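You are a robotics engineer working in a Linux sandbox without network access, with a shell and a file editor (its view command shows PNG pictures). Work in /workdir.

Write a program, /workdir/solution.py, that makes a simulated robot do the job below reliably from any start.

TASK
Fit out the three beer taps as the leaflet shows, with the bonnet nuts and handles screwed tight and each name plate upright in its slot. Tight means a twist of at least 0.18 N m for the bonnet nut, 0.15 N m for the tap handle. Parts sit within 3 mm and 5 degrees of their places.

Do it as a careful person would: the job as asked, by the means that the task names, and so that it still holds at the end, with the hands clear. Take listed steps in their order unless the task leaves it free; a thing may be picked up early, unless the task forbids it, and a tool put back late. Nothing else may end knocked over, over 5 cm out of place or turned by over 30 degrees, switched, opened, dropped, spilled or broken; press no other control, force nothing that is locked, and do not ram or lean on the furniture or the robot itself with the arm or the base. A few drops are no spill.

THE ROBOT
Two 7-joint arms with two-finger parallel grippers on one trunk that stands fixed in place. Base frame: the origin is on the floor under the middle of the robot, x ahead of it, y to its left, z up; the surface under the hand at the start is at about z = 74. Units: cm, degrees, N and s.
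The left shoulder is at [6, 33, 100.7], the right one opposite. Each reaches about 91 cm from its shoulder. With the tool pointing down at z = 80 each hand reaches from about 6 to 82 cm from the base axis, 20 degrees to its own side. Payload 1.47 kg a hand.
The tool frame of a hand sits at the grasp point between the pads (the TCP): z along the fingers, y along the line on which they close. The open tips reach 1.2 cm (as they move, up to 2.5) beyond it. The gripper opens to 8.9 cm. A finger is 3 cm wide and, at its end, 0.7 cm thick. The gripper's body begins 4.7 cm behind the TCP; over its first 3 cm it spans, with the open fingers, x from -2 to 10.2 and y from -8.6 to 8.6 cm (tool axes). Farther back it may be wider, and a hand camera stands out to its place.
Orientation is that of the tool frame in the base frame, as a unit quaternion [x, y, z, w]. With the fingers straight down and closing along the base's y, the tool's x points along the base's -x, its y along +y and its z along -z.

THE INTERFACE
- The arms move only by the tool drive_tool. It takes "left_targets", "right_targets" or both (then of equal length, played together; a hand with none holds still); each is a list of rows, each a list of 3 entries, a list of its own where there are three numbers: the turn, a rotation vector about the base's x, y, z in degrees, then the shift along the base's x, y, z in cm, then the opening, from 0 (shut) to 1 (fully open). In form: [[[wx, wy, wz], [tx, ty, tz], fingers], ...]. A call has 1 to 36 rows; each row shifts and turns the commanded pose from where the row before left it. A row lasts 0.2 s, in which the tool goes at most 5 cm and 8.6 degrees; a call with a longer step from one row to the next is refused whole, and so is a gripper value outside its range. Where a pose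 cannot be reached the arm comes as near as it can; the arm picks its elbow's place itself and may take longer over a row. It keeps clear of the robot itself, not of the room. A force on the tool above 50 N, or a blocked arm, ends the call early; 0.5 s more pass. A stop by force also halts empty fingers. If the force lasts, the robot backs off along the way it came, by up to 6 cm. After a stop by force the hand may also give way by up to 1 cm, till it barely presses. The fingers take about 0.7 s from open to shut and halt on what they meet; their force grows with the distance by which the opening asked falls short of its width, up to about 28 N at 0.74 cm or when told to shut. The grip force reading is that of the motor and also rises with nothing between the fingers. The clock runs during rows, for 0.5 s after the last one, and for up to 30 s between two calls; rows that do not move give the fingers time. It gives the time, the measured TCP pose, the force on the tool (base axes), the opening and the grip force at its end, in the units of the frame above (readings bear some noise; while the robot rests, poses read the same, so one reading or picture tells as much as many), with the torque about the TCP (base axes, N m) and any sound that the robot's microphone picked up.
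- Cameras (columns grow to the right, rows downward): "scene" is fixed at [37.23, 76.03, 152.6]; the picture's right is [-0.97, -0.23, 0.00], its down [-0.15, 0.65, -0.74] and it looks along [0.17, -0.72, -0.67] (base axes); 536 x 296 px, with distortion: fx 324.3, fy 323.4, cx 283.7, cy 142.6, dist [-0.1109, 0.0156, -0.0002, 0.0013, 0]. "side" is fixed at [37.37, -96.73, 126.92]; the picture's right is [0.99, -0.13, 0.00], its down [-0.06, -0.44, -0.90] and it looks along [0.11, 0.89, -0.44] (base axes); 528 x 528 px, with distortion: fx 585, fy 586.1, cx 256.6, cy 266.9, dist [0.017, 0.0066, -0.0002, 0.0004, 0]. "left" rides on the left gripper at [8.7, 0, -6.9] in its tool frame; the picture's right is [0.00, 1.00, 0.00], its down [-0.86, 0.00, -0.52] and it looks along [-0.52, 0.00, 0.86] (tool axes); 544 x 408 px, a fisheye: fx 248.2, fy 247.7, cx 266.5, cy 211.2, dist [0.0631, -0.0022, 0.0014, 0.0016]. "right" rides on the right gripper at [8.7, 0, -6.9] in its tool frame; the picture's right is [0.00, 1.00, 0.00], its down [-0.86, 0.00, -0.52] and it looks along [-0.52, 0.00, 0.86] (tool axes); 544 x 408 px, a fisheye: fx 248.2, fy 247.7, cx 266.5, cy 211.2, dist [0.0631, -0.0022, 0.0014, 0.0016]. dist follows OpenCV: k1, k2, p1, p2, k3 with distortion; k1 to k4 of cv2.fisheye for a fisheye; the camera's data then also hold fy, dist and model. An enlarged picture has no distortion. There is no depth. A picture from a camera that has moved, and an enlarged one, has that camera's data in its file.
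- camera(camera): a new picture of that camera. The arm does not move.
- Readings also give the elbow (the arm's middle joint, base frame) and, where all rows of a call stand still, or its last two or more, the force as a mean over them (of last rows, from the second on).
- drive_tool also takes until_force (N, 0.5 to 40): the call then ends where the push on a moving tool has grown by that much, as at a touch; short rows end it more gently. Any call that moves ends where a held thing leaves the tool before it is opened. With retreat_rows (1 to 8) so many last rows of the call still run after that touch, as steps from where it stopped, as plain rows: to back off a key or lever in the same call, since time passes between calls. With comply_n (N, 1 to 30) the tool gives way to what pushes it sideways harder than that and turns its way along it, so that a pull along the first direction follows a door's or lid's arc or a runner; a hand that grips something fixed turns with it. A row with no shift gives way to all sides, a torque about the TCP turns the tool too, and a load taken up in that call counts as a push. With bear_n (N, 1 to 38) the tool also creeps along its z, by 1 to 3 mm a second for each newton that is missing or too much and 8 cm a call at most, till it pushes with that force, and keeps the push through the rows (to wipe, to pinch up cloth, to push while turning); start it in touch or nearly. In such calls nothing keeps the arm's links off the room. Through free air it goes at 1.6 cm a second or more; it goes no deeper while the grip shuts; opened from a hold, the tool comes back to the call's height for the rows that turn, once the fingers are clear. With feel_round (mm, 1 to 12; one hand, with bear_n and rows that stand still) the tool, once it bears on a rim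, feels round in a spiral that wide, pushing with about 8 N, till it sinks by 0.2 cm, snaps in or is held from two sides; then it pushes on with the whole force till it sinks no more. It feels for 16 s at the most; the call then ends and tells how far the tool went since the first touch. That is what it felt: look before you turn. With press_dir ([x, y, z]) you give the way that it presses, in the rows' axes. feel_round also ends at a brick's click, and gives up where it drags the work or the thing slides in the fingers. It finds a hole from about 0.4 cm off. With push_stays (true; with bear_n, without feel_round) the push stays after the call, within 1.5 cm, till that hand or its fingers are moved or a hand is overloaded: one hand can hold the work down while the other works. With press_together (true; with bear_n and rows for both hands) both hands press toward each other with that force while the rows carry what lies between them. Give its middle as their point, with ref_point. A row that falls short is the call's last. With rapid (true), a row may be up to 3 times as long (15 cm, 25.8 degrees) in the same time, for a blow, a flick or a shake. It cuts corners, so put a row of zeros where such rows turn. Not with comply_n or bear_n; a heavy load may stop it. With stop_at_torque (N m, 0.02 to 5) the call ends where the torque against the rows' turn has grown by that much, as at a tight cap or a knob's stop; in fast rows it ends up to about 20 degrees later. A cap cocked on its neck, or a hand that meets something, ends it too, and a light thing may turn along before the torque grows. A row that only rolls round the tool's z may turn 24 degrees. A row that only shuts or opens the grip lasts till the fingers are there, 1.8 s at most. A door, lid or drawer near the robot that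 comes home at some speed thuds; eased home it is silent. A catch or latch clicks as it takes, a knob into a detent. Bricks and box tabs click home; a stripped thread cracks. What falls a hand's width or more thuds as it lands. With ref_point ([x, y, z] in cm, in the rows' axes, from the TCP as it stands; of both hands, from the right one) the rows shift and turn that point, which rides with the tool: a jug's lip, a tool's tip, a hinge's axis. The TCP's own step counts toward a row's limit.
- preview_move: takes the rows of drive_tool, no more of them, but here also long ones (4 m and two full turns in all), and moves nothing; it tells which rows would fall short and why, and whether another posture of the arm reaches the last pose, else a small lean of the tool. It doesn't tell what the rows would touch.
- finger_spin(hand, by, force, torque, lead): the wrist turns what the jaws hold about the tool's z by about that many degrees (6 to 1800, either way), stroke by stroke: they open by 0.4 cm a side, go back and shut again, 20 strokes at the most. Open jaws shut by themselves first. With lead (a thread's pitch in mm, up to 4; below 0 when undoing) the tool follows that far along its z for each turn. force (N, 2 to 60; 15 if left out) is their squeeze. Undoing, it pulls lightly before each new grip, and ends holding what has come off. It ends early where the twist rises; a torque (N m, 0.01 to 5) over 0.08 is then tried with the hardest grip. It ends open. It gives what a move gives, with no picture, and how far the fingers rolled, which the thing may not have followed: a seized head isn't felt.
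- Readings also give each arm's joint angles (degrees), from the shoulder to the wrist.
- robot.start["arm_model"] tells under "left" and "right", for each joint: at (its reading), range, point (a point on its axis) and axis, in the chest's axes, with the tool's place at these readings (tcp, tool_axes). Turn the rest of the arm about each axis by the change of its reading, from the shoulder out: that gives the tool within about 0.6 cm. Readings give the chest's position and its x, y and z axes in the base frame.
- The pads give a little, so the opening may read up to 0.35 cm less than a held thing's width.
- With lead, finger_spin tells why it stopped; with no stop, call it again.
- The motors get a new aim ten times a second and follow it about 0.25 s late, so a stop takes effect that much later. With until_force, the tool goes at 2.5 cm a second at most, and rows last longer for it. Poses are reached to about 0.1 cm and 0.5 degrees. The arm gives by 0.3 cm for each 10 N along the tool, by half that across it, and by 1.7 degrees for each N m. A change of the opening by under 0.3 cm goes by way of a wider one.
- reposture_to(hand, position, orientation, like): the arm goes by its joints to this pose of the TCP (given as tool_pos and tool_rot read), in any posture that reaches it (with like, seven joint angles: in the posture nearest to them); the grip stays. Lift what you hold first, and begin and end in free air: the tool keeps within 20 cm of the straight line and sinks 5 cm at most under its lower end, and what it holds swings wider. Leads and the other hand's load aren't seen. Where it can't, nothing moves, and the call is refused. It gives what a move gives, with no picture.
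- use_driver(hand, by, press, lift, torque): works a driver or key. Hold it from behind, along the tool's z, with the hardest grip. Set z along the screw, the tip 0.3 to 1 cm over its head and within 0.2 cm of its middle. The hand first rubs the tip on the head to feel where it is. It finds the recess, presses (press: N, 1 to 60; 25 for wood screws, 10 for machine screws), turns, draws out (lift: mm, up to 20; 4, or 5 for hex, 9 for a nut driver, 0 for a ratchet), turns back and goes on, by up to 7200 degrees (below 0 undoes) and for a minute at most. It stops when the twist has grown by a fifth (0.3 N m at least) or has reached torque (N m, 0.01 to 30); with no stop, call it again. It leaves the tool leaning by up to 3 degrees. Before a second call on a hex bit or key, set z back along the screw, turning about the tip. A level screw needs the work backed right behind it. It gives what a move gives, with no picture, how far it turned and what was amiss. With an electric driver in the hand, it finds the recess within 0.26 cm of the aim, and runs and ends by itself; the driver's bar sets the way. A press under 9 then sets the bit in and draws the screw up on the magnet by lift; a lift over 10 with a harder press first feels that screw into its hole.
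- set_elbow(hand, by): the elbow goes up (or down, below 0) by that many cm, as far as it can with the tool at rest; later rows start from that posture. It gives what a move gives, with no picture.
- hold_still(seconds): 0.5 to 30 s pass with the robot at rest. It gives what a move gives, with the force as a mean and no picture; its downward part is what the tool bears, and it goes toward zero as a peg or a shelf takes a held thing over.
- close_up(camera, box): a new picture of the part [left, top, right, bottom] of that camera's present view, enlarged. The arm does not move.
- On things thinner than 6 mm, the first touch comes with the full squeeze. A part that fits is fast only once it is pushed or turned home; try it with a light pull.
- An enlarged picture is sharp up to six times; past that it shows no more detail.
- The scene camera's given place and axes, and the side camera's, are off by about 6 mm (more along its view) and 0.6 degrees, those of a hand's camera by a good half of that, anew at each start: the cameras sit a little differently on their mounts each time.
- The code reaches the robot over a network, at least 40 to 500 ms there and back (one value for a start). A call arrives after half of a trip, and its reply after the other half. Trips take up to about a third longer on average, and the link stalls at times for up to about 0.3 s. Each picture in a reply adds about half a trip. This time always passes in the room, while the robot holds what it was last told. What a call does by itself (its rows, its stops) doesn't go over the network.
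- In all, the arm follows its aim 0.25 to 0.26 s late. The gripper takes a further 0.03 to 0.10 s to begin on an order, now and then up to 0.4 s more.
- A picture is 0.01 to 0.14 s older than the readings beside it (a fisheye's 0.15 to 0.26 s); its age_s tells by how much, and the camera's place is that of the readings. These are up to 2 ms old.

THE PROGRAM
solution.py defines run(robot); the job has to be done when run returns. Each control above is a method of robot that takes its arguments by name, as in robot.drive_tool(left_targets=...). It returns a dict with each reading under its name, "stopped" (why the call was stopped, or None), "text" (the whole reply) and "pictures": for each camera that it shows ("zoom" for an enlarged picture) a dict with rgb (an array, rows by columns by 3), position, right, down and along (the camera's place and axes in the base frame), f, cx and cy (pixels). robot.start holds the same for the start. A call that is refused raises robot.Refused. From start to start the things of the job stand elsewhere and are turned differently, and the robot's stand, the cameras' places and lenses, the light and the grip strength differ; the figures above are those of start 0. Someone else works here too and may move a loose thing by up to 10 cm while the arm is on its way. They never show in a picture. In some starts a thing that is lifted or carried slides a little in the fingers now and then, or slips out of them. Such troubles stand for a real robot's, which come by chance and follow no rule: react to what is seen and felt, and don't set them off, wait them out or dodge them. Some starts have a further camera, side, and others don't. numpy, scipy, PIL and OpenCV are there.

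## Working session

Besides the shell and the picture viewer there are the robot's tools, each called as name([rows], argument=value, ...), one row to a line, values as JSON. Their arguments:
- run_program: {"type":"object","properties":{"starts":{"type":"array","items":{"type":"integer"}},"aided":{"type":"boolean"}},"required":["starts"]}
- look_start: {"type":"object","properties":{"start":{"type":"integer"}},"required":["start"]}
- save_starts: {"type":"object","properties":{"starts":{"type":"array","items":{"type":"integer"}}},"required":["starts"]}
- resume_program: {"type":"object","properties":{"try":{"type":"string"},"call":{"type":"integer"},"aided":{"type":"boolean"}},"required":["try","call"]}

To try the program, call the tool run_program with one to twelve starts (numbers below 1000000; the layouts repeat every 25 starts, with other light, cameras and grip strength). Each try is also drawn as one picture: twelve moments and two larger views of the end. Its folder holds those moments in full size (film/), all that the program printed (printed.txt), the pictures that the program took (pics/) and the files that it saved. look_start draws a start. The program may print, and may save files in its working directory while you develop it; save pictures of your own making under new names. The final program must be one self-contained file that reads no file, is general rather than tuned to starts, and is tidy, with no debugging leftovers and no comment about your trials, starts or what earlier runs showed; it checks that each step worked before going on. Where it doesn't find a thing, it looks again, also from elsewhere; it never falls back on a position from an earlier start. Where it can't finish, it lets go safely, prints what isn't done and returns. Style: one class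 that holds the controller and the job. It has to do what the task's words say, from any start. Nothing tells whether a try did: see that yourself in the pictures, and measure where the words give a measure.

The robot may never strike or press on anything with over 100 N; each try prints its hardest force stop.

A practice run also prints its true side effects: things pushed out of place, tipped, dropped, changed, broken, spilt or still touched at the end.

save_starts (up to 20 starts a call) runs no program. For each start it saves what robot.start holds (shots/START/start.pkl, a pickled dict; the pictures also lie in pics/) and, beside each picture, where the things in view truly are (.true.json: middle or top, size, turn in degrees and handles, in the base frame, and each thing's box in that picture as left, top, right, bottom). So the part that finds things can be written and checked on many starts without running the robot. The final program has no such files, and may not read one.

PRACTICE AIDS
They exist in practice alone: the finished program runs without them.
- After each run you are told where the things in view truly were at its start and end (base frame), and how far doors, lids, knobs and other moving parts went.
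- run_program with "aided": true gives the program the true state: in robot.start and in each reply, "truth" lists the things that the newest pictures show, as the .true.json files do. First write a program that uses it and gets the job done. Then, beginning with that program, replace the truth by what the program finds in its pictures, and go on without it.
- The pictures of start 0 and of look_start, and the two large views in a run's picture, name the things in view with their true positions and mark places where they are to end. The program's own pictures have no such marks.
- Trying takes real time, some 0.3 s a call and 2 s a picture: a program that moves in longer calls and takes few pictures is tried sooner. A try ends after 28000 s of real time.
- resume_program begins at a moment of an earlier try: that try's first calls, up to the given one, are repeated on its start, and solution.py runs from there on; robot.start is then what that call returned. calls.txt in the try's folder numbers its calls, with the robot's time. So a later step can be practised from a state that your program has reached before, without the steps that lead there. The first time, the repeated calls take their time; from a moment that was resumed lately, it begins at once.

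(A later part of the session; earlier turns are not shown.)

```bash
cd /workdir; sed -n 480,920p job.py
```

```text
        best, turns, found = np.max(scores, axis=0), np.argmax(scores, axis=0), []
        best[self.distances(points.reshape(-1, 3) + Z * 0.3, keep_off).reshape(best.shape) < 0.7] = -1
        for _ in range(count):
            at = np.unravel_index(best.argmax(), best.shape)
            found.append((float(best[at]), self.pose(points[at], self.turn(Z * yaws[turns[at]]))))
            best[np.linalg.norm(points - points[at], axis=-1) < 1.9] = -1
        return found

    @staticmethod
    def framed(name, rise, half_x, half_y, gap, rim, weight=1.0):
        """Patches for a rectangle of a colour that is not found round it."""
        x, y = half_x + gap, half_y + gap
        sides = [(x, x + rim, -y, y), (-x - rim, -x, -y, y), (-x, x, y, y + rim), (-x, x, -y - rim, -y)]
        return [(name, rise, (-half_x, half_x, -half_y, half_y), weight)] + [(name, rise, box, -weight / 4) for box in sides]

    def tap_shapes(self):
        """The block with its taps, in its own frame."""
        shapes = [self.box([0, 0, BLOCK[2]], BLOCK)]
        for side in (1, -1):
            shapes += [self.box([0, side * 18.1, 0.3], [1.2, 1.3, 0.3]),
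                       self.rod([0, side * DOWEL[1], 10], DOWEL * [1, side, 1], 0.4)]
        for y in TAPS.values():
            shapes += [self.rod([-2.7, y, 6.2], [x, y, 6.2], radius) for x, radius in ((-3.0, 2.4), (-5, 1.65), (-11.2, 1.25))]
            shapes += [self.rod([-9.4, y, 5.2], [-11, y, 1.6], 0.6), self.rod([LEVER[0], y, 6.2], [LEVER[0], y, 8.75], 1.0),
                       self.rod([LEVER[0], y, 8], LEVER + Y * y, 0.5)]
        return shapes

    def find_block(self, views):
        patches = self.framed("walnut", 10, 2.4, 16.5, 0.4, 1.5) + [
            ("table", 0, (-22, -13, -17, 17), 0.3), ("table", 0, (4, 7, -15, 15), 0.3)]
        patches += [("steel", 6.5, (-11, -3.5, y - 1, y + 1), 0.3) for y in TAPS.values()]
        score, pose = self.spot(views, patches, np.arange(-20, 21, 2), WORKSPACE)[0]
        return pose if score > 1.0 else None

    def find_furniture(self, views):
        """The leaflet and the two pale boards, as obstacles."""
        patches = [("paper", 0, (0.3, 3, -21, 21), 1), ("paper", 0, (-3, -0.3, -21, 21), -0.5),
                   ("paper", 0, (-2, 1.5, 22, 25), -0.25), ("paper", 0, (-2, 1.5, -25, -22), -0.25)]
        score, pose = self.spot(views, patches, np.arange(-30, 51, 2.5), ((45, -45), (110, 85)))[0]
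        self.fixtures["leaflet"] = []
        if score > 0.3:
            lean = self.turn(Y * 28.5)
            self.fixtures["leaflet"] = self.placed(pose, [self.box(lean @ [0.4, 0, 15], [0.6, 21.8, 15.3], lean),
                                                          self.box([12, 0, 0.2], [12.5, 23.2, 0.2])])
        self.occlude(views, self.fixtures["leaflet"])
        boards = []
        for side, half in ((1, PEG_BOARD), (-1, RACK)):
            middle = self.carry(self.block, [0, side * 36, 0])[:2]
            patches = self.framed("pale", 0.9, half[0], half[1], 0.2, 1.2)
            score, pose = self.spot(views, patches, [self.turn_of(self.block)[2]], (middle - 18, middle + 18))[0]
            if score > 0.15:
                boards.append(self.placed(pose, [self.box(Z * half[2], half)])[0])
                if side > 0:
                    self.fixtures["pegs"] = self.placed(pose, [self.rod(PEG * i * [1, 1, 0], PEG * [i, i, 1], 0.9) for i in (-1, 0, 1)])
        self.fixtures["boards"] = boards

    def part_shapes(self, kind):
        """A part in its own frame, whose origin is the middle of its foot."""
        if kind in BOXES:
            return [self.box(Z * BOXES[kind][2], BOXES[kind])]
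        if kind == "handle":
            return [self.rod(Z * 0, Z * 4.5, 1.05), self.rod(Z * 4.5, Z * 9.5, 1.4)]
        radius, height = np.max(PROFILES[kind], axis=0)
        return [self.rod(Z * 0, Z * height, radius)]

    def part_cloud(self, kind, pose):
        return np.vstack([self.skin(shape, 0.6) for shape in self.placed(pose, self.part_shapes(kind))])

    def patterns(self, part):
        """For each way in which a part may rest: its patches, the turns to try and its pose in the pattern."""
        if part.kind == "rail":
            return [(self.framed("oak", 1.6, 2.4, 17.1, 0.5, 1.0), np.arange(-90, 90, 3), np.eye(4))]
        if part.kind == "plate":
            upright = [(part.colour, rise, (-0.25, 0.25, -2.8, 2.8), 0.4) for rise in (1.2, 2, 4.7)]
            upright += [(part.colour, rise, (-0.25, 0.25, side - 0.5, side + 0.5), -0.2) for rise in (2, 4.7) for side in (-4, 4)]
            return [(upright, np.arange(-15, 16, 5), self.pose(Z * -0.3)),
                    (self.framed(part.colour, 0.5, 2.6, 2.6, 0.7, 1.0), np.arange(0, 90, 6),
                     self.pose([-3, 0, 0.25], self.turn(Y * 90)))]
        if part.kind == "handle":
            standing = [(part.colour, rise, (-0.6, 0.6, -0.6, 0.6), 0.25) for rise in (3, 5.5, 8.5)]
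            lying = [(part.colour, 1.3, (3, 9, -0.6, 0.6), 0.7), ("brass", 1.0, (0.2, 1.6, -0.5, 0.5), 0.3)]
            return [(standing + [("brass", 0.9, (-0.5, 0.5, -0.5, 0.5), 0.25)], [0], np.eye(4)),
                    (lying, np.arange(0, 360, 6), self.pose(Z * 0.95, self.turn(Y * 86.5)))]
        radius, height = np.max(PROFILES[part.kind], axis=0)
        return [(self.framed(part.colour, 0.7 * height, 0.7 * radius, 0.7 * radius, 0.5 * radius + 0.3, 0.6), [0], np.eye(4))]

    def candidates(self, views, part, area, count=1):
        """Likely poses of a part on the table, each with its score, the best first."""
        cell = 0.3 if part.kind in RINGS else 0.5
        taken = self.obstacles(without=[part], skip=("boards", "pegs", "rack" if part.kind == "plate" else ""))
        found = [(score, pose @ rest) for patches, yaws, rest in self.patterns(part)
                 for score, pose in self.spot(views, patches, yaws, area, count, cell, taken)]
        return sorted(found, key=lambda pair: -pair[0])[:count]

    def find_parts(self, views, area):
        """Look for each part whose place is not known."""
        self.occlude(views, [shape for part in self.parts if part.pose is not None
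                             for shape in self.placed(part.pose, self.part_shapes(part.kind))], blank=True)
        for part in self.parts:
            if part.pose is None:
                alike = [other for other in self.parts if (other.kind, other.colour) == (part.kind, part.colour) and other.pose is None]
                for other, (score, pose) in zip(alike, self.candidates(views, part, area, len(alike))):
                    other.score = score
                    if score > 0.3:
                        other.pose = pose
                        if part.kind == "plate" and pose[2, 2] > 0.9:
                            self.fixtures.setdefault("rack", []).extend(self.placed(pose, [self.box(Z * 0.7, [0.8, 3.6, 0.7])]))
                        self.occlude(views, self.placed(pose, self.part_shapes(part.kind)), blank=True)

    # ------------------------------------------------------------------ measuring by edges

    @staticmethod
    def strokes(starts, ends, spacing):
        """Points and tangents along straight edges, as rows of six."""
        rows = [np.zeros((0, 6))]
        for start, end in zip(starts, ends):
            count = int(np.ceil(np.linalg.norm(end - start) / spacing))
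            steps = (np.arange(count)[:, None] + 0.5) / count
            rows.append(np.c_[start + steps * (end - start), np.tile(end - start, (count, 1))])
        return np.vstack(rows)

    def prism_edges(self, corners, height, eye, spacing):
        """The edges of an upright prism, its corners listed anticlockwise, that face the eye."""
        low = np.c_[corners, np.zeros(len(corners))]
        high, onward = low + Z * height, np.roll(low, -1, axis=0) - low
        facing = np.sum(np.cross(onward, Z) * (eye - low), axis=1) > 0
        top, bottom, upright = facing | (eye[2] > height), facing | (eye[2] < 0), facing != np.roll(facing, 1)
        return self.strokes([*high[top], *low[bottom], *low[upright]],
                            [*(high + onward)[top], *(low + onward)[bottom], *high[upright]], spacing)

    def lathe_edges(self, profile, eye, spacing):
        """The outline and the sharp rims of a turned shape; its profile lists radius and height from below."""
        profile = np.array(profile, float)
        runs = self.unit(np.diff(profile, axis=0))
        distance, bearing = np.hypot(eye[0], eye[1]), np.arctan2(eye[1], eye[0])
        limits = (runs[:, 1] * profile[:-1, 0] + runs[:, 0] * (eye[2] - profile[:-1, 1])) / max(distance, 1e-6)
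        rows = []
        for i in range(1, len(runs)):
            angles = np.linspace(-np.pi, np.pi, int(np.ceil(2 * np.pi * profile[i, 0] / spacing)), endpoint=False)
            below, above = (runs[k, 1] * np.cos(angles) > limits[k] for k in (i - 1, i))
            angles = angles[(below != above) | (above & (runs[i - 1] @ runs[i] < 0.8))] + bearing
            out = np.c_[np.cos(angles), np.sin(angles), 0 * angles]
            rows.append(np.c_[out * profile[i, 0] + Z * profile[i, 1], np.cross(Z, out)])
        for i in np.flatnonzero((runs[:, 1] > 0) & (np.abs(limits) < runs[:, 1])):
            for angle in bearing + np.array([1, -1]) * np.arccos(limits[i] / runs[i, 1]):
                ends = profile[i:i + 2] @ [[np.cos(angle), np.sin(angle), 0], Z]
                rows.append(self.strokes(ends[:1], ends[1:], spacing))
        return np.vstack(rows)

    @staticmethod
    def rectangle(half_x, half_y):
        return np.array([[1, -1], [1, 1], [-1, 1], [-1, -1]]) * [half_x, half_y]

    def block_edges(self, eye):
        rows = [self.prism_edges(self.rectangle(*BLOCK[:2]), 2 * BLOCK[2], eye, 0.7)]
        pins = [(DOWEL * [1, side, 1], [(0.39, -1.2), (0.39, -0.2), (0.22, 0), (0, 0)]) for side in (1, -1)]
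        pins += [(LEVER + Y * y, [(0.49, -3.5), (0.49, -0.1), (0.39, 0), (0, 0)]) for y in TAPS.values()]
        for top, profile in pins:
            rows.append(self.lathe_edges(profile, eye - top, 0.2) + np.r_[top, 0, 0, 0])
        rows = np.vstack(rows)
        return rows[rows[:, 2] > 0.5]

    def visible_edges(self, view, pose, edges):
        """The edge points of a thing that a view shows: in its own frame, in the picture, and their normals there."""
        rows = edges(self.carry(np.linalg.inv(pose), view.eye))
        points = self.carry(pose, rows[:, :3])
        pixels = self.project(view, points)
        tangents = self.unit(self.project(view, points + 0.01 * self.unit(rows[:, 3:]) @ pose[:3, :3].T) - pixels)
        shown = self.seen(view, points, pixels) & ((pixels > 4) & (pixels < np.array(view.depth.shape[::-1]) - 5)).all(1)
        return rows[shown, :3], pixels[shown], tangents[shown, ::-1] * [-1, 1]

    @staticmethod
    def contrasts(view):
        """A view's brightness and colour on scales on which an edge of either counts alike."""
        red, green, blue = cv2.split(np.log(view.rgb.astype(np.float32) + 15))
        return cv2.merge([green, 1.5 * (red - green), 1.5 * (blue - green)])

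    def match(self, view, pose, edges, reach):
        """For each edge point, the picture's edge within reach (cm) across it, and a weight."""
        points, pixels, normals = self.visible_edges(view, pose, edges)
        scale = view.focal[0] / np.linalg.norm(self.carry(pose, points) - view.eye, axis=1)
        if len(points) == 0:
            return SimpleNamespace(points=points, pixels=pixels, normals=normals, weights=scale, scale=scale)
        reach = max(2.0, reach * np.median(scale))
        steps = np.arange(-reach - 4, reach + 4.1, 0.5)
        across = pixels[:, None] + steps[:, None] * normals[:, None]
        image = self.contrasts(view)
        profile = sum(self.sample(image, across + aside * normals[:, None, ::-1] * [-1, 1]) for aside in (-1.5, 0, 1.5)) / 3
        slope = np.linalg.norm(gaussian_filter1d(profile, 2.0, axis=1, order=1), axis=2) * 2
        peaks = (slope >= np.roll(slope, 1, axis=1)) & (slope > np.roll(slope, -1, axis=1)) & (np.abs(steps) <= reach)
        rating = peaks * np.sqrt(slope) * np.exp(-0.5 * (steps / reach) ** 2)
        at, every = np.clip(rating.argmax(1), 1, len(steps) - 2), np.arange(len(points))
        before, peak, after = (slope[every, at + k] for k in (-1, 0, 1))
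        offsets = steps[at] + 0.25 * (before - after) / np.minimum(before - 2 * peak + after, -1e-6)
        weights = peaks[every, at] * np.clip(peak / 0.025 - 0.4, 0, 1)
        return SimpleNamespace(points=points, pixels=pixels + (offsets * peaks[every, at])[:, None] * normals,
                               normals=normals, weights=weights, scale=scale)

    def fit(self, views, edges, place, spread, reaches, matches=None):
        """Adjust values, of the given spread about zero, till the edges of the thing at place(values) lie on those seen.

        Returns its pose and the share of its edges that the pictures bear out."""
        values, spread = np.zeros(len(spread)), np.array(spread, float)

        def misses(trial):
            pose = place(trial)
            return np.concatenate([np.sum((self.project(view, self.carry(pose, m.points)) - m.pixels) * m.normals, axis=1)
                                   / m.scale for view, m in zip(views, matches)])

        for stage, reach in enumerate(reaches):
            if stage or matches is None:
                matches = [self.match(view, place(values), edges, reach) for view in views]
            strengths = np.concatenate([m.weights for m in matches])
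            miss = misses(values)
            slopes = np.array([misses(values + step) - miss for step in np.diag(spread * 0.01)]).T * 100
            change = np.zeros(len(values))
            for tolerance in reach / np.array([1.5, 3, 5, 5]):
                weights = strengths / (1 + ((miss + slopes @ change) / tolerance) ** 2) / 0.04 ** 2
                change = -np.linalg.solve((slopes.T * weights) @ slopes + np.eye(len(values)),
                                          (slopes.T * weights) @ miss + values / spread)
            values = values + change * spread
        return place(values), np.sum(strengths * (np.abs(misses(values)) < 0.06)) / max(len(strengths), 20)

    def search(self, views, edges, poses, step):
        """Of the poses, which lie a step apart, the one at which the edges of a thing lie best on those seen."""
        poses, total = np.array(poses), 0
        for view in views:
            points, _, normals = self.visible_edges(view, poses[len(poses) // 2], edges)
            if len(points) == 0:
                continue
            blur = max(1.0, 0.4 * step * view.focal[0] / np.linalg.norm(poses[0, :3, 3] - view.eye))
            image = cv2.GaussianBlur(self.contrasts(view), (0, 0), blur)
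            pixels = self.project(view, points @ poses[:, :3, :3].transpose(0, 2, 1) + poses[:, None, :3, 3])
            steps = self.sample(image, pixels + blur * normals) - self.sample(image, pixels - blur * normals)
            total = total + np.sqrt(np.minimum(np.linalg.norm(steps, axis=2), 0.3)).sum(1)
        return poses[np.argmax(total)]

    def nudged(self, pose, shift, turn=(0, 0, 0)):
        return self.pose(pose[:3, 3] + shift, self.turn(turn) @ pose[:3, :3])

    def around(self, pose, reach, step, yaws=(0,)):
        """Poses on a level grid round a pose."""
        steps = np.linspace(-reach, reach, 2 * int(reach / step) + 1)
        turned = [self.nudged(pose, 0, Z * yaw) for yaw in yaws]
        return [self.shifted(one, [x, y, 0]) for one in turned for x in steps for y in steps]

    def calibrate(self, views, rough):
        """Find the block's pose together with how each camera sits on its hand and each hand's readings are off."""
        def place(values):
            for i, hand in enumerate(HANDS):
                self.mount_error[hand], self.shift[hand] = values[3 + 9 * i:9 + 9 * i], values[9 + 9 * i:12 + 9 * i]
            for view in views:
                self.mounted(view)
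            return self.nudged(rough, [*values[:2], 0], Z * values[2])

        matches = []
        for view in views:
            near = self.search([view], self.block_edges, self.around(rough, 1.8, 0.2, np.arange(-5, 5.1)), 0.2)
            near, _ = self.fit([view], self.block_edges, lambda values: self.nudged(near, values[:3], values[3:]),
                               [0.3] * 3 + [0.5] * 3, (0.3, 0.2, 0.12))
            matches.append(self.match(view, near, self.block_edges, 0.1))
        return self.fit(views, self.block_edges, place, [1, 1, 2] + ([0.25] * 3 + [0.3] * 3 + [0.15] * 3) * 2,
                        (2.0, 0.2, 0.12, 0.08), matches)

    # ------------------------------------------------------------------ routes

    def obstacles(self, without=(), skip=()):
        shapes = [shape for name, group in self.fixtures.items() if name not in skip for shape in group]
        for part in self.parts:
            if part.pose is not None and not any(part is other for other in [*without, *self.load.values()]):
                shapes += self.placed(part.pose, self.part_shapes(part.kind))
        return shapes

    @staticmethod
    def distances(points, shapes, far=3.0):
        """How far each point is from the nearest shape, up to far; below zero inside one."""
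        nearest = np.full(len(points), far)
        if not shapes:
            return nearest
        spans = np.array([np.abs(shape.pose[:3, :3]) @ shape.half + far for shape in shapes])
        middles = np.array([shape.pose[:3, 3] for shape in shapes])
        low = np.flatnonzero(points[:, 2] < (middles + spans)[:, 2].max())
        if len(low) == 0:
            return nearest
        x, y, z = np.ascontiguousarray(points[low].T)
        bounds = np.array([[x.min(), y.min(), z.min()], [x.max(), y.max(), z.max()]])
        for i in np.flatnonzero(((middles + spans > bounds[0]) & (middles - spans < bounds[1])).all(1)):
            shape, middle, span = shapes[i], middles[i], spans[i]
            near = low[(np.abs(y - middle[1]) < span[1]) & (np.abs(x - middle[0]) < span[0]) & (z < middle[2] + span[2])]
            local = np.abs((points[near] - middle) @ shape.pose[:3, :3])
            if shape.round:
                local[:, 0], local[:, 1] = np.hypot(local[:, 0], local[:, 1]), -far
            local -= shape.half
            gap = np.linalg.norm(np.maximum(local, 0), axis=1) + np.minimum(local.max(1), 0)
            nearest[near] = np.minimum(nearest[near], gap)
        return nearest

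    def hand_cloud(self, opening):
        key = round(float(opening), 1)
        if key not in self.hand_clouds:
            shapes = self.hand_shapes(key)
            spacings = [0.6] * 2 + [0.8] * 8 + [1.2] * 6 + [2.5]
            self.hand_clouds[key] = np.vstack([self.skin(*pair) for pair in zip(shapes, spacings)])
        return self.hand_clouds[key]

    def moving_cloud(self, hand):
        """Points on the hand and on what it holds, in the tool frame."""
        part = self.load[hand]
        if part is None:
            return self.hand_cloud(self.opening[hand])
        return np.vstack([self.hand_cloud(self.reading[hand + "_opening"]), self.part_cloud(part.kind, part.in_hand)])

    def clearances(self, cloud, poses, shapes):
        """The least gap between the cloud and the shapes at each pose."""
        poses = np.array(poses)
        points = cloud @ poses[:, :3, :3].transpose(0, 2, 1) + poses[:, None, :3, 3]
        return self.distances(points.reshape(-1, 3), shapes).reshape(len(poses), -1).min(1)

    def routes(self, start, goal):
        """Lists of corners between two poses: straight, over the top, and then by way of random points."""
        yield [goal]
        ends = np.array([start[:3, 3], goal[:3, 3]])
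        for height in np.arange(ends[:, 2].max(), 116, 3.0):
            yield [self.pose([*ends[0, :2], height], start[:3, :3]), self.pose([*ends[1, :2], height], goal[:3, :3]), goal]
        for attempt in range(50):
            tops = [self.shifted(end, Z * self.random.uniform(0, max(1, 101 - end[2, 3]))) for end in (start, goal)]
            via = ends[0] + self.random.uniform(0.1, 0.9) * (ends[1] - ends[0]) + self.random.uniform([-14, -8, 0], [3, 8, 0])
            via[2] = self.random.uniform(92, 106)
            yield [tops[0], self.pose(via, tops[attempt % 2][:3, :3]), tops[1], goal]

    def plan_route(self, hand, goal):
        """The rows of a route to the goal that the arm can follow and that keeps clear of everything, or None."""
        start, cloud = self.tool(hand), self.moving_cloud(hand)
        shapes = self.obstacles() + [self.box([50, 0, TABLE - 5], [80, 90, 5])]
        end_gaps = self.clearances(cloud, [start, goal], shapes)
        for corners in self.routes(start, goal):
            for extra_twist in (0, 1):
                legs = [(a, b, extra_twist * (np.abs(a - b)[:3, :3].max() > 1e-6))
                        for a, b in zip([start] + corners, corners) if np.abs(a - b).max() > 1e-6]
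                rows = [pose for a, b, twist in legs for pose in self.line(a, b, twist) + [b]][:-1]
                if not rows:
                    return [goal]
                if self.trace(hand, rows, self.joints(hand)) is None:
                    continue
                fine = np.array([pose for leg in legs for pose in self.line(*leg, step=1.5)])
                wanted = np.full(len(fine), 1.8)
                for gap, end in zip(end_gaps, (start, goal)):
                    aside = np.linalg.norm(fine[:, :2, 3] - end[:2, 3], axis=1) + 5 * np.abs(fine - end)[:, :3, :3].max((1, 2))
                    wanted = np.minimum(wanted, min(gap - 0.15, 0.5) + 0.25 * aside)
                if all(np.all(self.clearances(cloud, fine[first::5], shapes) >= wanted[first::5]) for first in range(min(5, len(fine)))):
                    return rows
        return None

    def travel(self, hand, goal, rows=None):
        rows = rows or self.plan_route(hand, goal)
        if rows is None:
            raise self.Setback("no free way for the %s arm" % hand)
        stopped = self.follow(hand, rows + [goal] * 2)
        error = np.linalg.inv(goal) @ self.tool(hand)
        if stopped or np.linalg.norm(error[:3, 3]) > 1.5 or np.linalg.norm(self.turn_of(error)) > 5:
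            raise self.Setback("the %s arm did not arrive" % hand)

    def park(self, hand):
        """Take an arm to its own side, out of the other's way, and let its shoulder unwind."""
        place = np.array([34.0, SIDE[hand] * 52, 106.0])
        if np.linalg.norm(self.tool(hand)[:3, 3] - place) > 3:
            poses = [self.pose(place, self.downward(yaw)) for yaw in range(0, 360, 30)]
            poses = [pose for pose in poses if self.posture(hand, pose, margin=40) is not None]
            self.travel_to_any(hand, sorted(poses, key=lambda pose: -np.sum(pose[:3, :3] * self.tool(hand)[:3, :3])))
        self.unwind(hand)

    def travel_to_any(self, hand, poses):
        """Go to the first of the poses to which there is a free way, and return it."""
        for pose in poses:
            rows = self.plan_route(hand, pose)
            if rows:
                self.travel(hand, pose, rows)
                return pose
        raise self.Setback("no free way for the %s arm" % hand)

    def unwind(self, hand):
        """Long moves let the upper arm drift round its own axis: turn it back, high above the table."""
        if abs(self.joints(hand)[2]) < 55 or self.load[hand] is not None:
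            return
        high = self.shifted(self.tool(hand), Z * max(0, 101 - self.tool(hand)[2, 3]))
        high[0, 3] = min(high[0, 3], 52)
        like = self.posture(hand, high, margin=3)
        if like is not None and self.plan_route(hand, high):
            self.travel(hand, high)
            self.call("reposture_to", hand=hand, position=(high[:3, 3] - self.shift[hand]).tolist(),
                      orientation=Rotation.from_matrix(high[:3, :3]).as_quat().tolist(), like=like.tolist())

    def view_from(self, hand, eye, target, yaw=None):
        """Bring the camera to eye, looking at the target; yaw is the turn of the hand to prefer."""
        liked = self.tool(hand)[:3, :3] if yaw is None else self.downward(yaw)
        poses = sorted(self.viewpoints(np.array(eye, float), target), key=lambda pose: -np.sum(pose[:3, :3] * liked))
        gaps = self.clearances(self.hand_cloud(self.opening[hand]), poses, self.obstacles())
        try:
            self.travel_to_any(hand, (pose for pose, gap in zip(poses, gaps)
                                      if gap > 1.5 and self.posture(hand, pose, margin=15) is not None))
        except self.Setback:
            return False
        return True

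    # ------------------------------------------------------------------ looking

    def wide_view(self, hand):
        return self.develop(self.snapshot(hand))

    def survey(self):
        """Look over the whole table, measure the block and the cameras, and find every part."""
        views = [self.develop(self.picture(hand, self.lens[hand])) for hand in HANDS]
        self.park("right")
        for hand in HANDS:
            self.make_way(hand)
            for eye, target, yaw in STATIONS:
                mirror = [1, SIDE[hand], 1]
                if self.view_from(hand, np.multiply(eye, mirror), np.multiply(target, mirror), yaw * SIDE[hand]):
                    views.append(self.wide_view(hand))
        self.block = self.find_block(views)
        if self.block is None:
            raise self.Setback("the tap block is not to be seen")
        self.note_fixtures(views)
        close = []
        for hand in HANDS[::-1]:
            self.make_way(hand)
            close += self.views_of_block(hand)
        self.block, share = self.calibrate(close, self.block)
        if share < 0.4:
            raise self.Setback("the tap block could not be measured")
        for view in views + close:
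            self.mounted(view)
            view.depth = self.hand_mask(view) * np.float32(FAR)
        self.note_fixtures(views + close)
        del self.fixtures["unknown"]
        self.find_parts(views + close, self.table_area())

    def note_fixtures(self, views):
        self.fixtures = {"taps": self.placed(self.block, self.tap_shapes())}
        self.occlude(views, self.fixtures["taps"])
        self.find_furniture(views)
```

```bash
cd /workdir; sed -n 920,1341p job.py
```

```text
        self.find_furniture(views)
        self.fixtures["unknown"] = self.placed(self.block, [self.box([-5, 0, 5.5], [30, 60, 5.5])])

    def table_area(self):
        return self.block[:2, 3] + [-34, -57], self.block[:2, 3] + [28, 57]

    def views_of_block(self, hand):
        """Enlarged pictures of the block from above, from the side and from the front."""
        views = []
        for eye, target, yaw in BLOCK_STATIONS:
            eye, target = self.carry(self.block, np.multiply([eye, target], [1, SIDE[hand], 1]))
            if any(self.view_from(hand, eye + [-back, SIDE[hand] * aside, back / 2], target, yaw * SIDE[hand])
                   for back, aside in ((0, 0), (0, 8), (5, 0), (5, 16), (10, 16))):
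                self.call("hold_still", seconds=0.5)
                views.append(self.develop(self.close_up(hand, target, 15)))
        return views

    def make_way(self, hand):
        """Park the other arm."""
        self.park(HANDS[1 - HANDS.index(hand)])

    def part_edges(self, kind, eye):
        if kind in PROFILES:
            return self.lathe_edges(PROFILES[kind], eye, 0.15)
        if kind == "plate":
            arc = np.radians(np.linspace(0, 90, 5))
            corner = [3, 6] + PLATE_CORNER * (np.c_[np.cos(arc), np.sin(arc)] - 1)
            frame = self.pose(X * -0.25, np.array([Y, Z, X]).T)
            rows = self.prism_edges(np.vstack([[3, 0], corner, corner[::-1] * [-1, 1], [-3, 0]]), 0.5,
                                    self.carry(np.linalg.inv(frame), eye), 0.2)
            return np.c_[self.carry(frame, rows[:, :3]), rows[:, 3:] @ frame[:3, :3].T]
        rows = [self.prism_edges(self.rectangle(2.7, 17.4), 1.6, eye, 0.5)]
        for y in TAPS.values():
            corners = np.c_[self.rectangle(0.325, 3.075) + [0, y], [1.6] * 4]
            rows += [self.strokes(corners[::2], corners[1::2], 0.5), self.strokes(corners[1::2], corners[2::-2], 0.1)]
        for centre in (DOWEL * [1, side, 0] for side in (1, -1)):
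            rows.append(self.lathe_edges([(1, 1.6), (0.45, 1.6), (0.45, 0)], eye - centre, 0.15) + np.r_[centre, 0, 0, 0])
        return np.vstack(rows)

    @staticmethod
    def height(kind):
        return 2 * BOXES[kind][2] if kind in BOXES else PROFILES[kind][:, 1].max()

    def middle(self, part, pose=None):
        return self.carry(part.pose if pose is None else pose, Z * self.height(part.kind) / 2)

    def measure(self, hand, part):
        """Correct the pose of a resting part from an enlarged picture. Returns whether it was there."""
        view = self.close_up(hand, self.middle(part), KINDS[part.kind].view)
        self.occlude([view], self.obstacles(without=[part], skip=("leaflet", "boards")))
        upright, centre = part.pose[2, 2] > 0.9, self.middle(part)
        sunk = 1.4 if part.kind == "plate" and upright else -1

        def edges(eye):
            rows = self.part_edges(part.kind, eye)
            return rows[rows[:, 2] > sunk]

        turns = upright == (part.kind in BOXES) or not upright
        grounds = self.grounded(centre + self.grid((-2, -2), (3, 3), 0, 2))[..., 2] - self.grounded(part.pose[:3, 3])[2]
        spread = [0.5, 0.5, 0.03, 0.1, 0.1, 3 * turns + 0.01]
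        if part.kind == "handle" and not upright:
            spread = [0.5, 0.5, 0.3, 2, 2, 3]
        results = []
        for rise in np.unique(grounds.round(2)) if part.kind in PROFILES else [0]:
            poses = self.around(self.shifted(part.pose, Z * rise), 1.3, 0.15 if turns else 0.08, np.arange(-6, 6.1, 1.5) if turns else [0])
            near = self.search([view], edges, poses, 0.15 if turns else 0.08)
            results.append(self.fit([view], edges, lambda values: self.nudged(near, values[:3], values[3:]), spread, (0.2, 0.12, 0.08)))
        pose, share = max(results, key=lambda result: result[1])
        self.seen_at(view, part, pose, edges, share)
        if share > 0.4:
            part.pose = pose
        return share > 0.4

    def measure_held(self, hand):
        """Correct where the held part sits in the fingers, from an enlarged picture."""
        part, tool = self.load[hand], self.tool(hand)
        view = self.close_up(hand, self.carry(tool @ part.in_hand, KINDS[part.kind].watch), KINDS[part.kind].view)
        view.depth[:] = FAR
        pivot = self.pose(Z * 1.0)

        def edges(eye):
            return self.part_edges(part.kind, eye)

        def slid(x, z, tilt, y=0.0, twist=(0, 0)):
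            return view.tool @ pivot @ self.pose([x, y, z], self.turn([twist[0], tilt, twist[1]])) @ np.linalg.inv(pivot) @ part.in_hand

        steps = np.arange(-0.8, 0.81, 0.1)
        results = []
        for tilts in ([0], [-4, 4], [-8, 8], [-13, 13], [-19, 19]):
            near = self.search([view], edges, [slid(x, z, tilt) for tilt in tilts for x in steps for z in steps], 0.1)
            results.append(self.fit([view], edges, lambda values: view.tool @ self.pose(values[:3], self.turn(values[3:]))
                                    @ np.linalg.inv(view.tool) @ near, [0.3, 0.1, 0.2, 0.5, 3, 0.5], (0.2, 0.12, 0.08)))
            if results[-1][1] > 0.65:
                break
        pose, share = max(results, key=lambda result: result[1])
        self.seen_at(view, part, pose, edges, share)
        if share > 0.4:
            part.in_hand = np.linalg.inv(view.tool) @ pose
        return share > 0.4

    def seen_at(self, view, part, pose, edges, share):
        pass

    def look_for(self, part, near=None):
        """Find a part that is not where it was: first round that place, then all over the table."""
        part.pose = None
        for wide in ([False] if near is not None else []) + [True, True]:
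            views = []
            if wide:
                area = self.table_area()
                offset = self.random.uniform(-4, 4, 3) * [1, 1, 0]
                stations = [(hand, self.carry(self.block, np.multiply([eye, target], [1, SIDE[hand], 1]) + offset))
                            for hand in HANDS for eye, target in SEARCH_STATIONS]
            else:
                area = np.maximum(near[:2] - 24, self.table_area()[0]), np.minimum(near[:2] + 24, self.table_area()[1])
                hand = HANDS[int(near[1] < 0)]
                ground = np.array([*near[:2], TABLE])
                stations = [(hand, (ground + offset, ground + np.multiply(offset, [0.3, 0.3, 0])))
                            for offset in ([-12, 9, 32], [-12, -9, 32], [4, -9, 36], [4, 9, 36])]
            for hand, (eye, target) in stations:
                self.make_way(hand)
                if self.view_from(hand, eye, target):
                    views.append(self.wide_view(hand))
            if views:
                self.occlude(views, self.fixtures["taps"] + self.fixtures["leaflet"])
                self.find_parts(views, area)
            if part.pose is not None:
                return
        raise self.Setback("a %s is not to be found" % part.kind)

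    # ------------------------------------------------------------------ choosing a grasp

    def grasp_pose(self, anchor, axes, width, floor):
        """The tool's pose with its pads round the anchor, as deep as they may go without passing the floor."""
        pad = (self.grid((-1.5, -3.8), (1.51, 0.01), 0, 0.1).reshape(-1, 3)[:, [0, 2, 1]] + Z * self.tip(width)) @ axes.T
        height = max(floor - pad[:, 2].min(), anchor[2] - (self.tip(width) - 2.2) * axes[2, 2])
        chord = pad[np.abs(pad[:, 2] + height - anchor[2]) < 0.25].mean(0)
        return self.pose([*(anchor - chord)[:2], height], axes)

    def grasps(self, part):
        """Ways to take a part as it rests, as pairs of a cost and a tool pose."""
        kind, pose, upright = KINDS[part.kind], part.pose, part.pose[2, 2] > 0.9
        floor = pose[2, 3] + kind.floor if upright else self.grounded(self.carry(pose, Z * kind.hold))[2] + 0.12
        if upright and part.kind in PROFILES:
            yaws = np.arange(0, 360, 15)
        else:
            across = {"rail": pose[:3, 0], "plate": pose[:3, 1]}.get(part.kind, np.cross(Z, pose[:3, 2]))
            yaws = np.degrees(np.arctan2(across[1], across[0])) + np.array([90, -90])
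        found = []
        for offset in (0, 3, -3, 6, -6) if part.kind == "rail" else (0,):
            anchor = self.carry(pose, [0, offset, kind.hold])
            for pitch in (0, 15, -15, 30, -30, 45, -45, 55, 65):
                cost = abs(pitch) / 12 + (pitch < 0) + abs(offset) / 2
                found += [(cost, self.grasp_pose(anchor, self.downward(yaw, pitch), kind.width, floor)) for yaw in yaws]
        return found

    def backed(self, pose, by):
        return self.shifted(pose, -by * pose[:3, 2])

    def gaps(self, cloud, poses, moves, shapes):
        """For each pose, the least gap of the cloud to the shapes over the moves, a function of the pose each."""
        reach = np.linalg.norm(cloud, axis=1).max() + 14
        shapes = [shape for shape in shapes
                  if np.linalg.norm(shape.pose[:3, 3] - poses[0][:3, 3]) < reach + np.linalg.norm(shape.half)]
        gaps = np.array([np.min(cloud @ pose[2, :3]) + pose[2, 3] - TABLE for pose in poses])
        gaps = np.where(gaps > 0.02, 3.0, -1.0)
        for move in moves:
            still_free = np.flatnonzero(gaps > 0)
            for batch in np.array_split(still_free, len(still_free) // 60 + 1) if len(still_free) else []:
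                gaps[batch] = np.minimum(gaps[batch], self.clearances(cloud, [move(poses[i]) for i in batch], shapes))
        return gaps

    def free_grasps(self, part, shapes):
        """The grasps that keep clear of the shapes, with a higher cost where they only just do."""
        costs, poses = zip(*self.grasps(part))
        width = KINDS[part.kind].width
        approach = [lambda pose, by=by: self.backed(pose, by) for by in (0, 1.5, 3.5, HOVER)]
        gaps = self.gaps(self.hand_cloud(width + SLACK), poses, approach, shapes)
        gaps = np.minimum(gaps, self.gaps(self.hand_cloud(width), poses, approach[:1], shapes))
        own = self.gaps(self.hand_cloud(width + SLACK), poses, approach[:1], self.placed(part.pose, self.part_shapes(part.kind)))
        return [(cost + 4 * max(0, 1 - gap / 1.2) ** 2, pose) for cost, pose, gap, clear in zip(costs, poses, gaps, own)
                if gap > 0.06 and clear > 0.1]

    def lift_path(self, part, grasp, shapes):
        """The shift by which a grasped part comes free, straight up if that can be, or None."""
        cloud = np.vstack([self.hand_cloud(KINDS[part.kind].width), self.part_cloud(part.kind, np.linalg.inv(grasp) @ part.pose)])
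        for shift in [Z * 4.0] + ([] if part.kind == "plate" else [-5.0 * grasp[:3, 2], -8.0 * grasp[:3, 2]]):
            gaps = self.clearances(cloud, [self.shifted(grasp, shift * share) for share in (0, 0.25, 0.5, 0.75, 1)], shapes)
            if gaps[1:].min() >= min(gaps[0], 0.1) - 0.02 and gaps[-1] > 0.3:
                return shift
        return None

    def placings(self, hand, part, in_hand, target):
        """Tool poses at which the held part sits on the target and the hand has room, the best first."""
        poses = [target.pose @ self.pose(axes=self.turn(Z * yaw)) @ np.linalg.inv(in_hand) for yaw in target.yaws]
        width, shapes = KINDS[part.kind].width, self.obstacles(without=[part])
        rises = [lambda pose, by=by: self.shifted(pose, Z * by * target.rise) for by in (0, 0.5, 1)]
        gaps = np.minimum(self.gaps(self.hand_cloud(width), poses, rises, shapes),
                          self.gaps(self.hand_cloud(width + SLACK), poses, rises, shapes))
        now = self.tool(hand)[:3, :3]
        for i in np.argsort([6 * max(0, 0.8 - gap) - np.sum(pose[:3, :3] * now) for pose, gap in zip(poses, gaps)]):
            if gaps[i] > 0.06 and all(self.posture(hand, rise(poses[i])) is not None for rise in rises[::2]):
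                yield poses[i]

    def transfers(self, part, target, shapes=None):
        """Hands and grasps with which a part can be taken to the target, the best first."""
        shapes = self.obstacles(without=[part]) if shapes is None else shapes
        options, verdicts = [], {}
        for cost, grasp in self.free_grasps(part, shapes):
            for hand in HANDS:
                if not any(hand == other and np.sum(grasp[:3, :3] * axes) > 2.85 for other, axes in part.failed):
                    away = max(0, -SIDE[hand] * (grasp[1, 3] + target.pose[1, 3])) / 40
                    options.append((cost + away - 0.2 * np.sum(grasp[:3, :3] * self.tool(hand)[:3, :3]), hand, grasp))
        for _, hand, grasp in sorted(options, key=lambda option: option[0]):
            in_hand = np.linalg.inv(grasp) @ part.pose
            key = hand, tuple(in_hand[:3, 2 * (part.kind in PROFILES):].round(1).ravel())
            if verdicts.get(key) is False or any(self.posture(hand, self.backed(grasp, by)) is None for by in (0, HOVER)):
                continue
            if key not in verdicts:
                verdicts[key] = next(self.placings(hand, part, in_hand, target), None) is not None
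            if verdicts[key] and self.lift_path(part, grasp, [shape for shape in shapes if shape.half[2] > 0.75]) is not None:
                yield hand, grasp

    def seat(self, kind, tap):
        """Where a part is put on: its pose, the turns that it may have, and from how high it is lowered."""
        pose = self.block @ self.pose(KINDS[kind].seat + Y * TAPS.get(tap, 0))
        yaws = {"rail": (0, 180), "plate": (0,)}.get(kind, range(0, 360, 15))
        entry = {"rail": DOWEL[2], "plate": 11.6}.get(kind, LEVER[2])
        return SimpleNamespace(pose=pose, yaws=yaws, rise=entry + 1.0 - KINDS[kind].seat[2], tap=tap)

    # ------------------------------------------------------------------ taking and putting

    def holds(self, hand):
        part = self.load[hand]
        return part is not None and abs(self.reading[hand + "_opening"] - KINDS[part.kind].width + 0.05) < 0.4

    def fetch(self, part, target):
        """Take a part in a way that lets it be put on the target. Returns the hand, or None where there is no such way."""
        for _ in range(4):
            if part.pose is None:
                self.look_for(part)
            hand, grasp = self.hover_over(part, target)
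            if hand is None:
                return None
            known = part.pose
            if not self.measure(hand, part):
                self.look_for(part, near=self.middle(part))
                continue
            grasp = self.level_change(part, known) @ grasp
            shapes = self.obstacles(without=[part])
            if self.gaps(self.hand_cloud(self.opening[hand]), [grasp], [lambda pose: pose], shapes)[0] > 0.03:
                self.take(hand, part, grasp)
                return hand
        raise self.Setback("the %s could not be reached" % part.kind)

    def level_change(self, part, known):
        """The shift and the turn about the vertical that took a part from its known pose to the present one."""
        old, new = (self.carry(pose, Z * KINDS[part.kind].hold) for pose in (known, part.pose))
        yaw = self.turn_of(part.pose @ np.linalg.inv(known))[2]
        return self.pose(new, self.turn(Z * yaw)) @ self.pose(-old)

    def hover_over(self, part, target):
        for tried, (hand, grasp) in enumerate(self.transfers(part, target)):
            if tried > 12:
                break
            self.make_way(hand)
            self.unwind(hand)
            self.opening[hand] = KINDS[part.kind].width + SLACK
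            rows = self.plan_route(hand, self.backed(grasp, HOVER))
            if rows:
                self.travel(hand, self.backed(grasp, HOVER), rows)
                return hand, grasp
        return None, None

    def take(self, hand, part, grasp):
        """From above a part: go down, shut the fingers on it and lift it."""
        part.failed.append((hand, grasp[:3, :3]))
        lift = self.lift_path(part, grasp, [shape for shape in self.obstacles(without=[part]) if shape.half[2] > 0.75])
        self.creep(hand, self.backed(grasp, HOVER - 2.5))
        met = self.creep(hand, self.backed(grasp, 0.5))
        if not met:
            self.settle(hand, grasp, 0.1)
        if met or np.linalg.norm(self.tool(hand)[:3, 3] - grasp[:3, 3]) > 0.35:
            self.creep(hand, self.backed(grasp, HOVER), force=15)
            raise self.Setback("the fingers met something beside the %s" % part.kind)
        self.load[hand], part.in_hand = part, np.linalg.inv(self.tool(hand)) @ part.pose
        part.in_hand[1, 3] -= self.carry(part.in_hand, Z * KINDS[part.kind].hold)[1]
        self.grip(hand, 0)
        if not self.holds(hand):
            self.let_go(hand)
            raise self.Setback("the %s was not between the fingers" % part.kind)
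        if self.creep(hand, self.shifted(self.tool(hand), Z * 4.0 if lift is None else lift), force=12, step=1.0) or not self.holds(hand):
            raise self.Setback("the %s did not come up" % part.kind)
        part.failed.pop()

    def let_go(self, hand):
        """Open the fingers and back away."""
        part, self.load[hand] = self.load[hand], None
        self.grip(hand, KINDS[part.kind].width + SLACK)
        self.back_away(hand)

    def back_away(self, hand):
        tool = self.tool(hand)
        ways = [self.line(tool, goal, step=1.5) for goal in (self.backed(tool, 5), self.shifted(tool, Z * 5))]
        way = max(ways, key=lambda poses: self.clearances(self.moving_cloud(hand), poses, self.obstacles()).min())
        self.follow(hand, way)

    def bring(self, hand, target):
        """Carry the held part over the target and line it up. Returns the tool's pose with the part seated."""
        part = self.load[hand]
        poses = (self.shifted(pose, Z * target.rise) for pose in self.placings(hand, part, part.in_hand, target))
        above = self.travel_to_any(hand, poses) @ part.in_hand
        self.measure_held(hand)
        pose = self.tool(hand) @ part.in_hand
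        if part.kind in PROFILES:
            above[:3, :3] = self.turn(self.swing(pose[:3, 2], above[:3, 2])) @ pose[:3, :3]
        above = above @ np.linalg.inv(part.in_hand)
        self.settle(hand, above)
        if not self.holds(hand):
            raise self.Setback("the %s slipped out" % part.kind)
        return self.shifted(above, -Z * target.rise)

    def put_on(self, hand, target):
        """Lower the held part onto its seat, feeling for the way in, and let go once it is home."""
        part, kind = self.load[hand], KINDS[self.load[hand].kind]
        seated = self.bring(hand, target)
        self.creep(hand, self.shifted(seated, -0.3 * Z), force=4, step=0.3)
        for _ in range(3):
            if not self.holds(hand) or self.tool(hand)[2, 3] < seated[2, 3] + 0.25:
                break
            self.follow(hand, [self.tool(hand)] * 4, bear_n=kind.push, feel_round=3, press_dir=[0, 0, -1])
        self.note("put", part.kind, (self.tool(hand)[:3, 3] - seated[:3, 3]))
        if not self.holds(hand) or self.tool(hand)[2, 3] > seated[2, 3] + 0.35:
            raise self.Setback("the %s did not go home" % part.kind)
        part.pose, part.fitted = target.pose, True
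        self.let_go(hand)

    def note(self, *words):
        pass

    # ------------------------------------------------------------------ screwing

    def wrist_room(self, hand, angles=None):
        """How far the tool can roll back and forth about its z."""
        angles = self.joints(hand) if angles is None else angles
        tool, _, axes = self.forward(hand, angles)
        return np.sort((self.arm[hand].limits[6] * 0.92 - angles[6]) * np.sign(axes[6] @ tool[:3, 2]))

    def screw(self, part, last_hand):
        """Turn a nut or handle down its thread, stroke by stroke, and tighten it."""
        kind, thread = KINDS[part.kind], THREADS[part.kind]
        top = part.pose[:3, 3] + Z * thread.grip
        hands = [hand for hand in sorted(HANDS, key=lambda hand: hand != last_hand)
                 if self.posture(hand, self.pose(top + [1, -SIDE[hand], 4], self.downward(180))) is not None]
        if not hands:
            raise self.Setback("no hand reaches the %s from above" % part.kind)
        hand = hands[0]
        self.make_way(hand)
        self.opening[hand] = kind.width + SLACK
        poses = [self.pose(top + Z * 4, self.downward(yaw)) for yaw in range(0, 360, 20)]
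        poses = sorted(poses, key=lambda pose: -np.sum(pose[:3, :3] * self.tool(hand)[:3, :3]))
        self.travel_to_any(hand, (pose for pose in poses if self.posture(hand, pose, margin=15) is not None))
        turned, seated = 0.0, False
        for _ in range(12):
            self.take_hold(hand, part, top - Z * thread.pitch * turned / 360)
            if seated or turned > 360 * thread.turns - 200:
                break
            self.follow(hand, [self.shifted(self.tool(hand), -0.15 * Z)], kind.width - 0.4)
            went, seated = self.roll(hand, min(self.wrist_room(hand)[1], 360 * thread.turns - 120 - turned), stop_at_torque=0.12)
            turned += went
            self.note("stroke", round(turned), seated)
        for _ in range(3):
            reply = self.call("finger_spin", hand=hand, by=360, force=15, torque=thread.tight + 0.08, lead=10 * thread.pitch)
            self.note("spin", {k: v for k, v in reply.items() if not k.startswith(("left", "right", "chest", "text", "truth"))})
            self.opening[hand] = reply[hand + "_opening"]
            self.close_up(hand, top, 4)
            self.note("true", [t for t in self.truth if np.linalg.norm(np.array(t["centre"][:2]) - top[:2]) < 1.5])
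            if reply["stopped"] or "tight" in reply["text"] or "torque" in reply["text"].replace("wrist_torque", ""):
                break
        part.pose = self.shifted(part.pose, -Z * thread.pitch * thread.turns)
        self.back_away(hand)

    def take_hold(self, hand, part, place):
        """Open, roll the wrist back as far as it goes and centre the hand on the place."""
        self.opening[hand] = KINDS[part.kind].width + SLACK
        if self.reading[hand + "_opening"] < self.opening[hand] - 0.3:
            self.grip(hand, self.opening[hand])
        self.roll(hand, min(0, self.wrist_room(hand)[0]))
        axes = self.tool(hand)[:3, :3]
        self.settle(hand, self.pose(place, self.turn(self.swing(axes[:, 2], -Z)) @ axes), 0.17)

    # ------------------------------------------------------------------ the job

    def choose_part(self, kind, tap):
        if kind in RINGS:
            loose = [part for part in self.parts if part.kind == kind and not part.fitted]
            return max(loose, key=lambda part: -FAR if part.pose is None else part.pose[1, 3])
        return next(part for part in self.parts if part.kind == kind and part.colour in (tap, "oak"))

    def fit_part(self, kind, tap):
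        part, target = self.choose_part(kind, tap), self.seat(kind, tap)
        hand = self.fetch(part, target)
        if hand is None:
            raise self.Setback("no way to take the %s" % kind)
        self.put_on(hand, target)
        if kind in THREADS:
            self.screw(part, hand)

    def steps(self):
        return [("rail", None)] + [("plate", tap) for tap in ("green", "blue", "red")] + [
            (kind, tap) for kind in ("washer", "nut", "collar", "handle") for tap in TAPS]

    def work(self):
        self.survey()
        for kind, tap in self.steps():
            self.fit_part(kind, tap)
        for hand in HANDS:
            self.park(hand)


def run(robot):
    TapFitter(robot).work()
```

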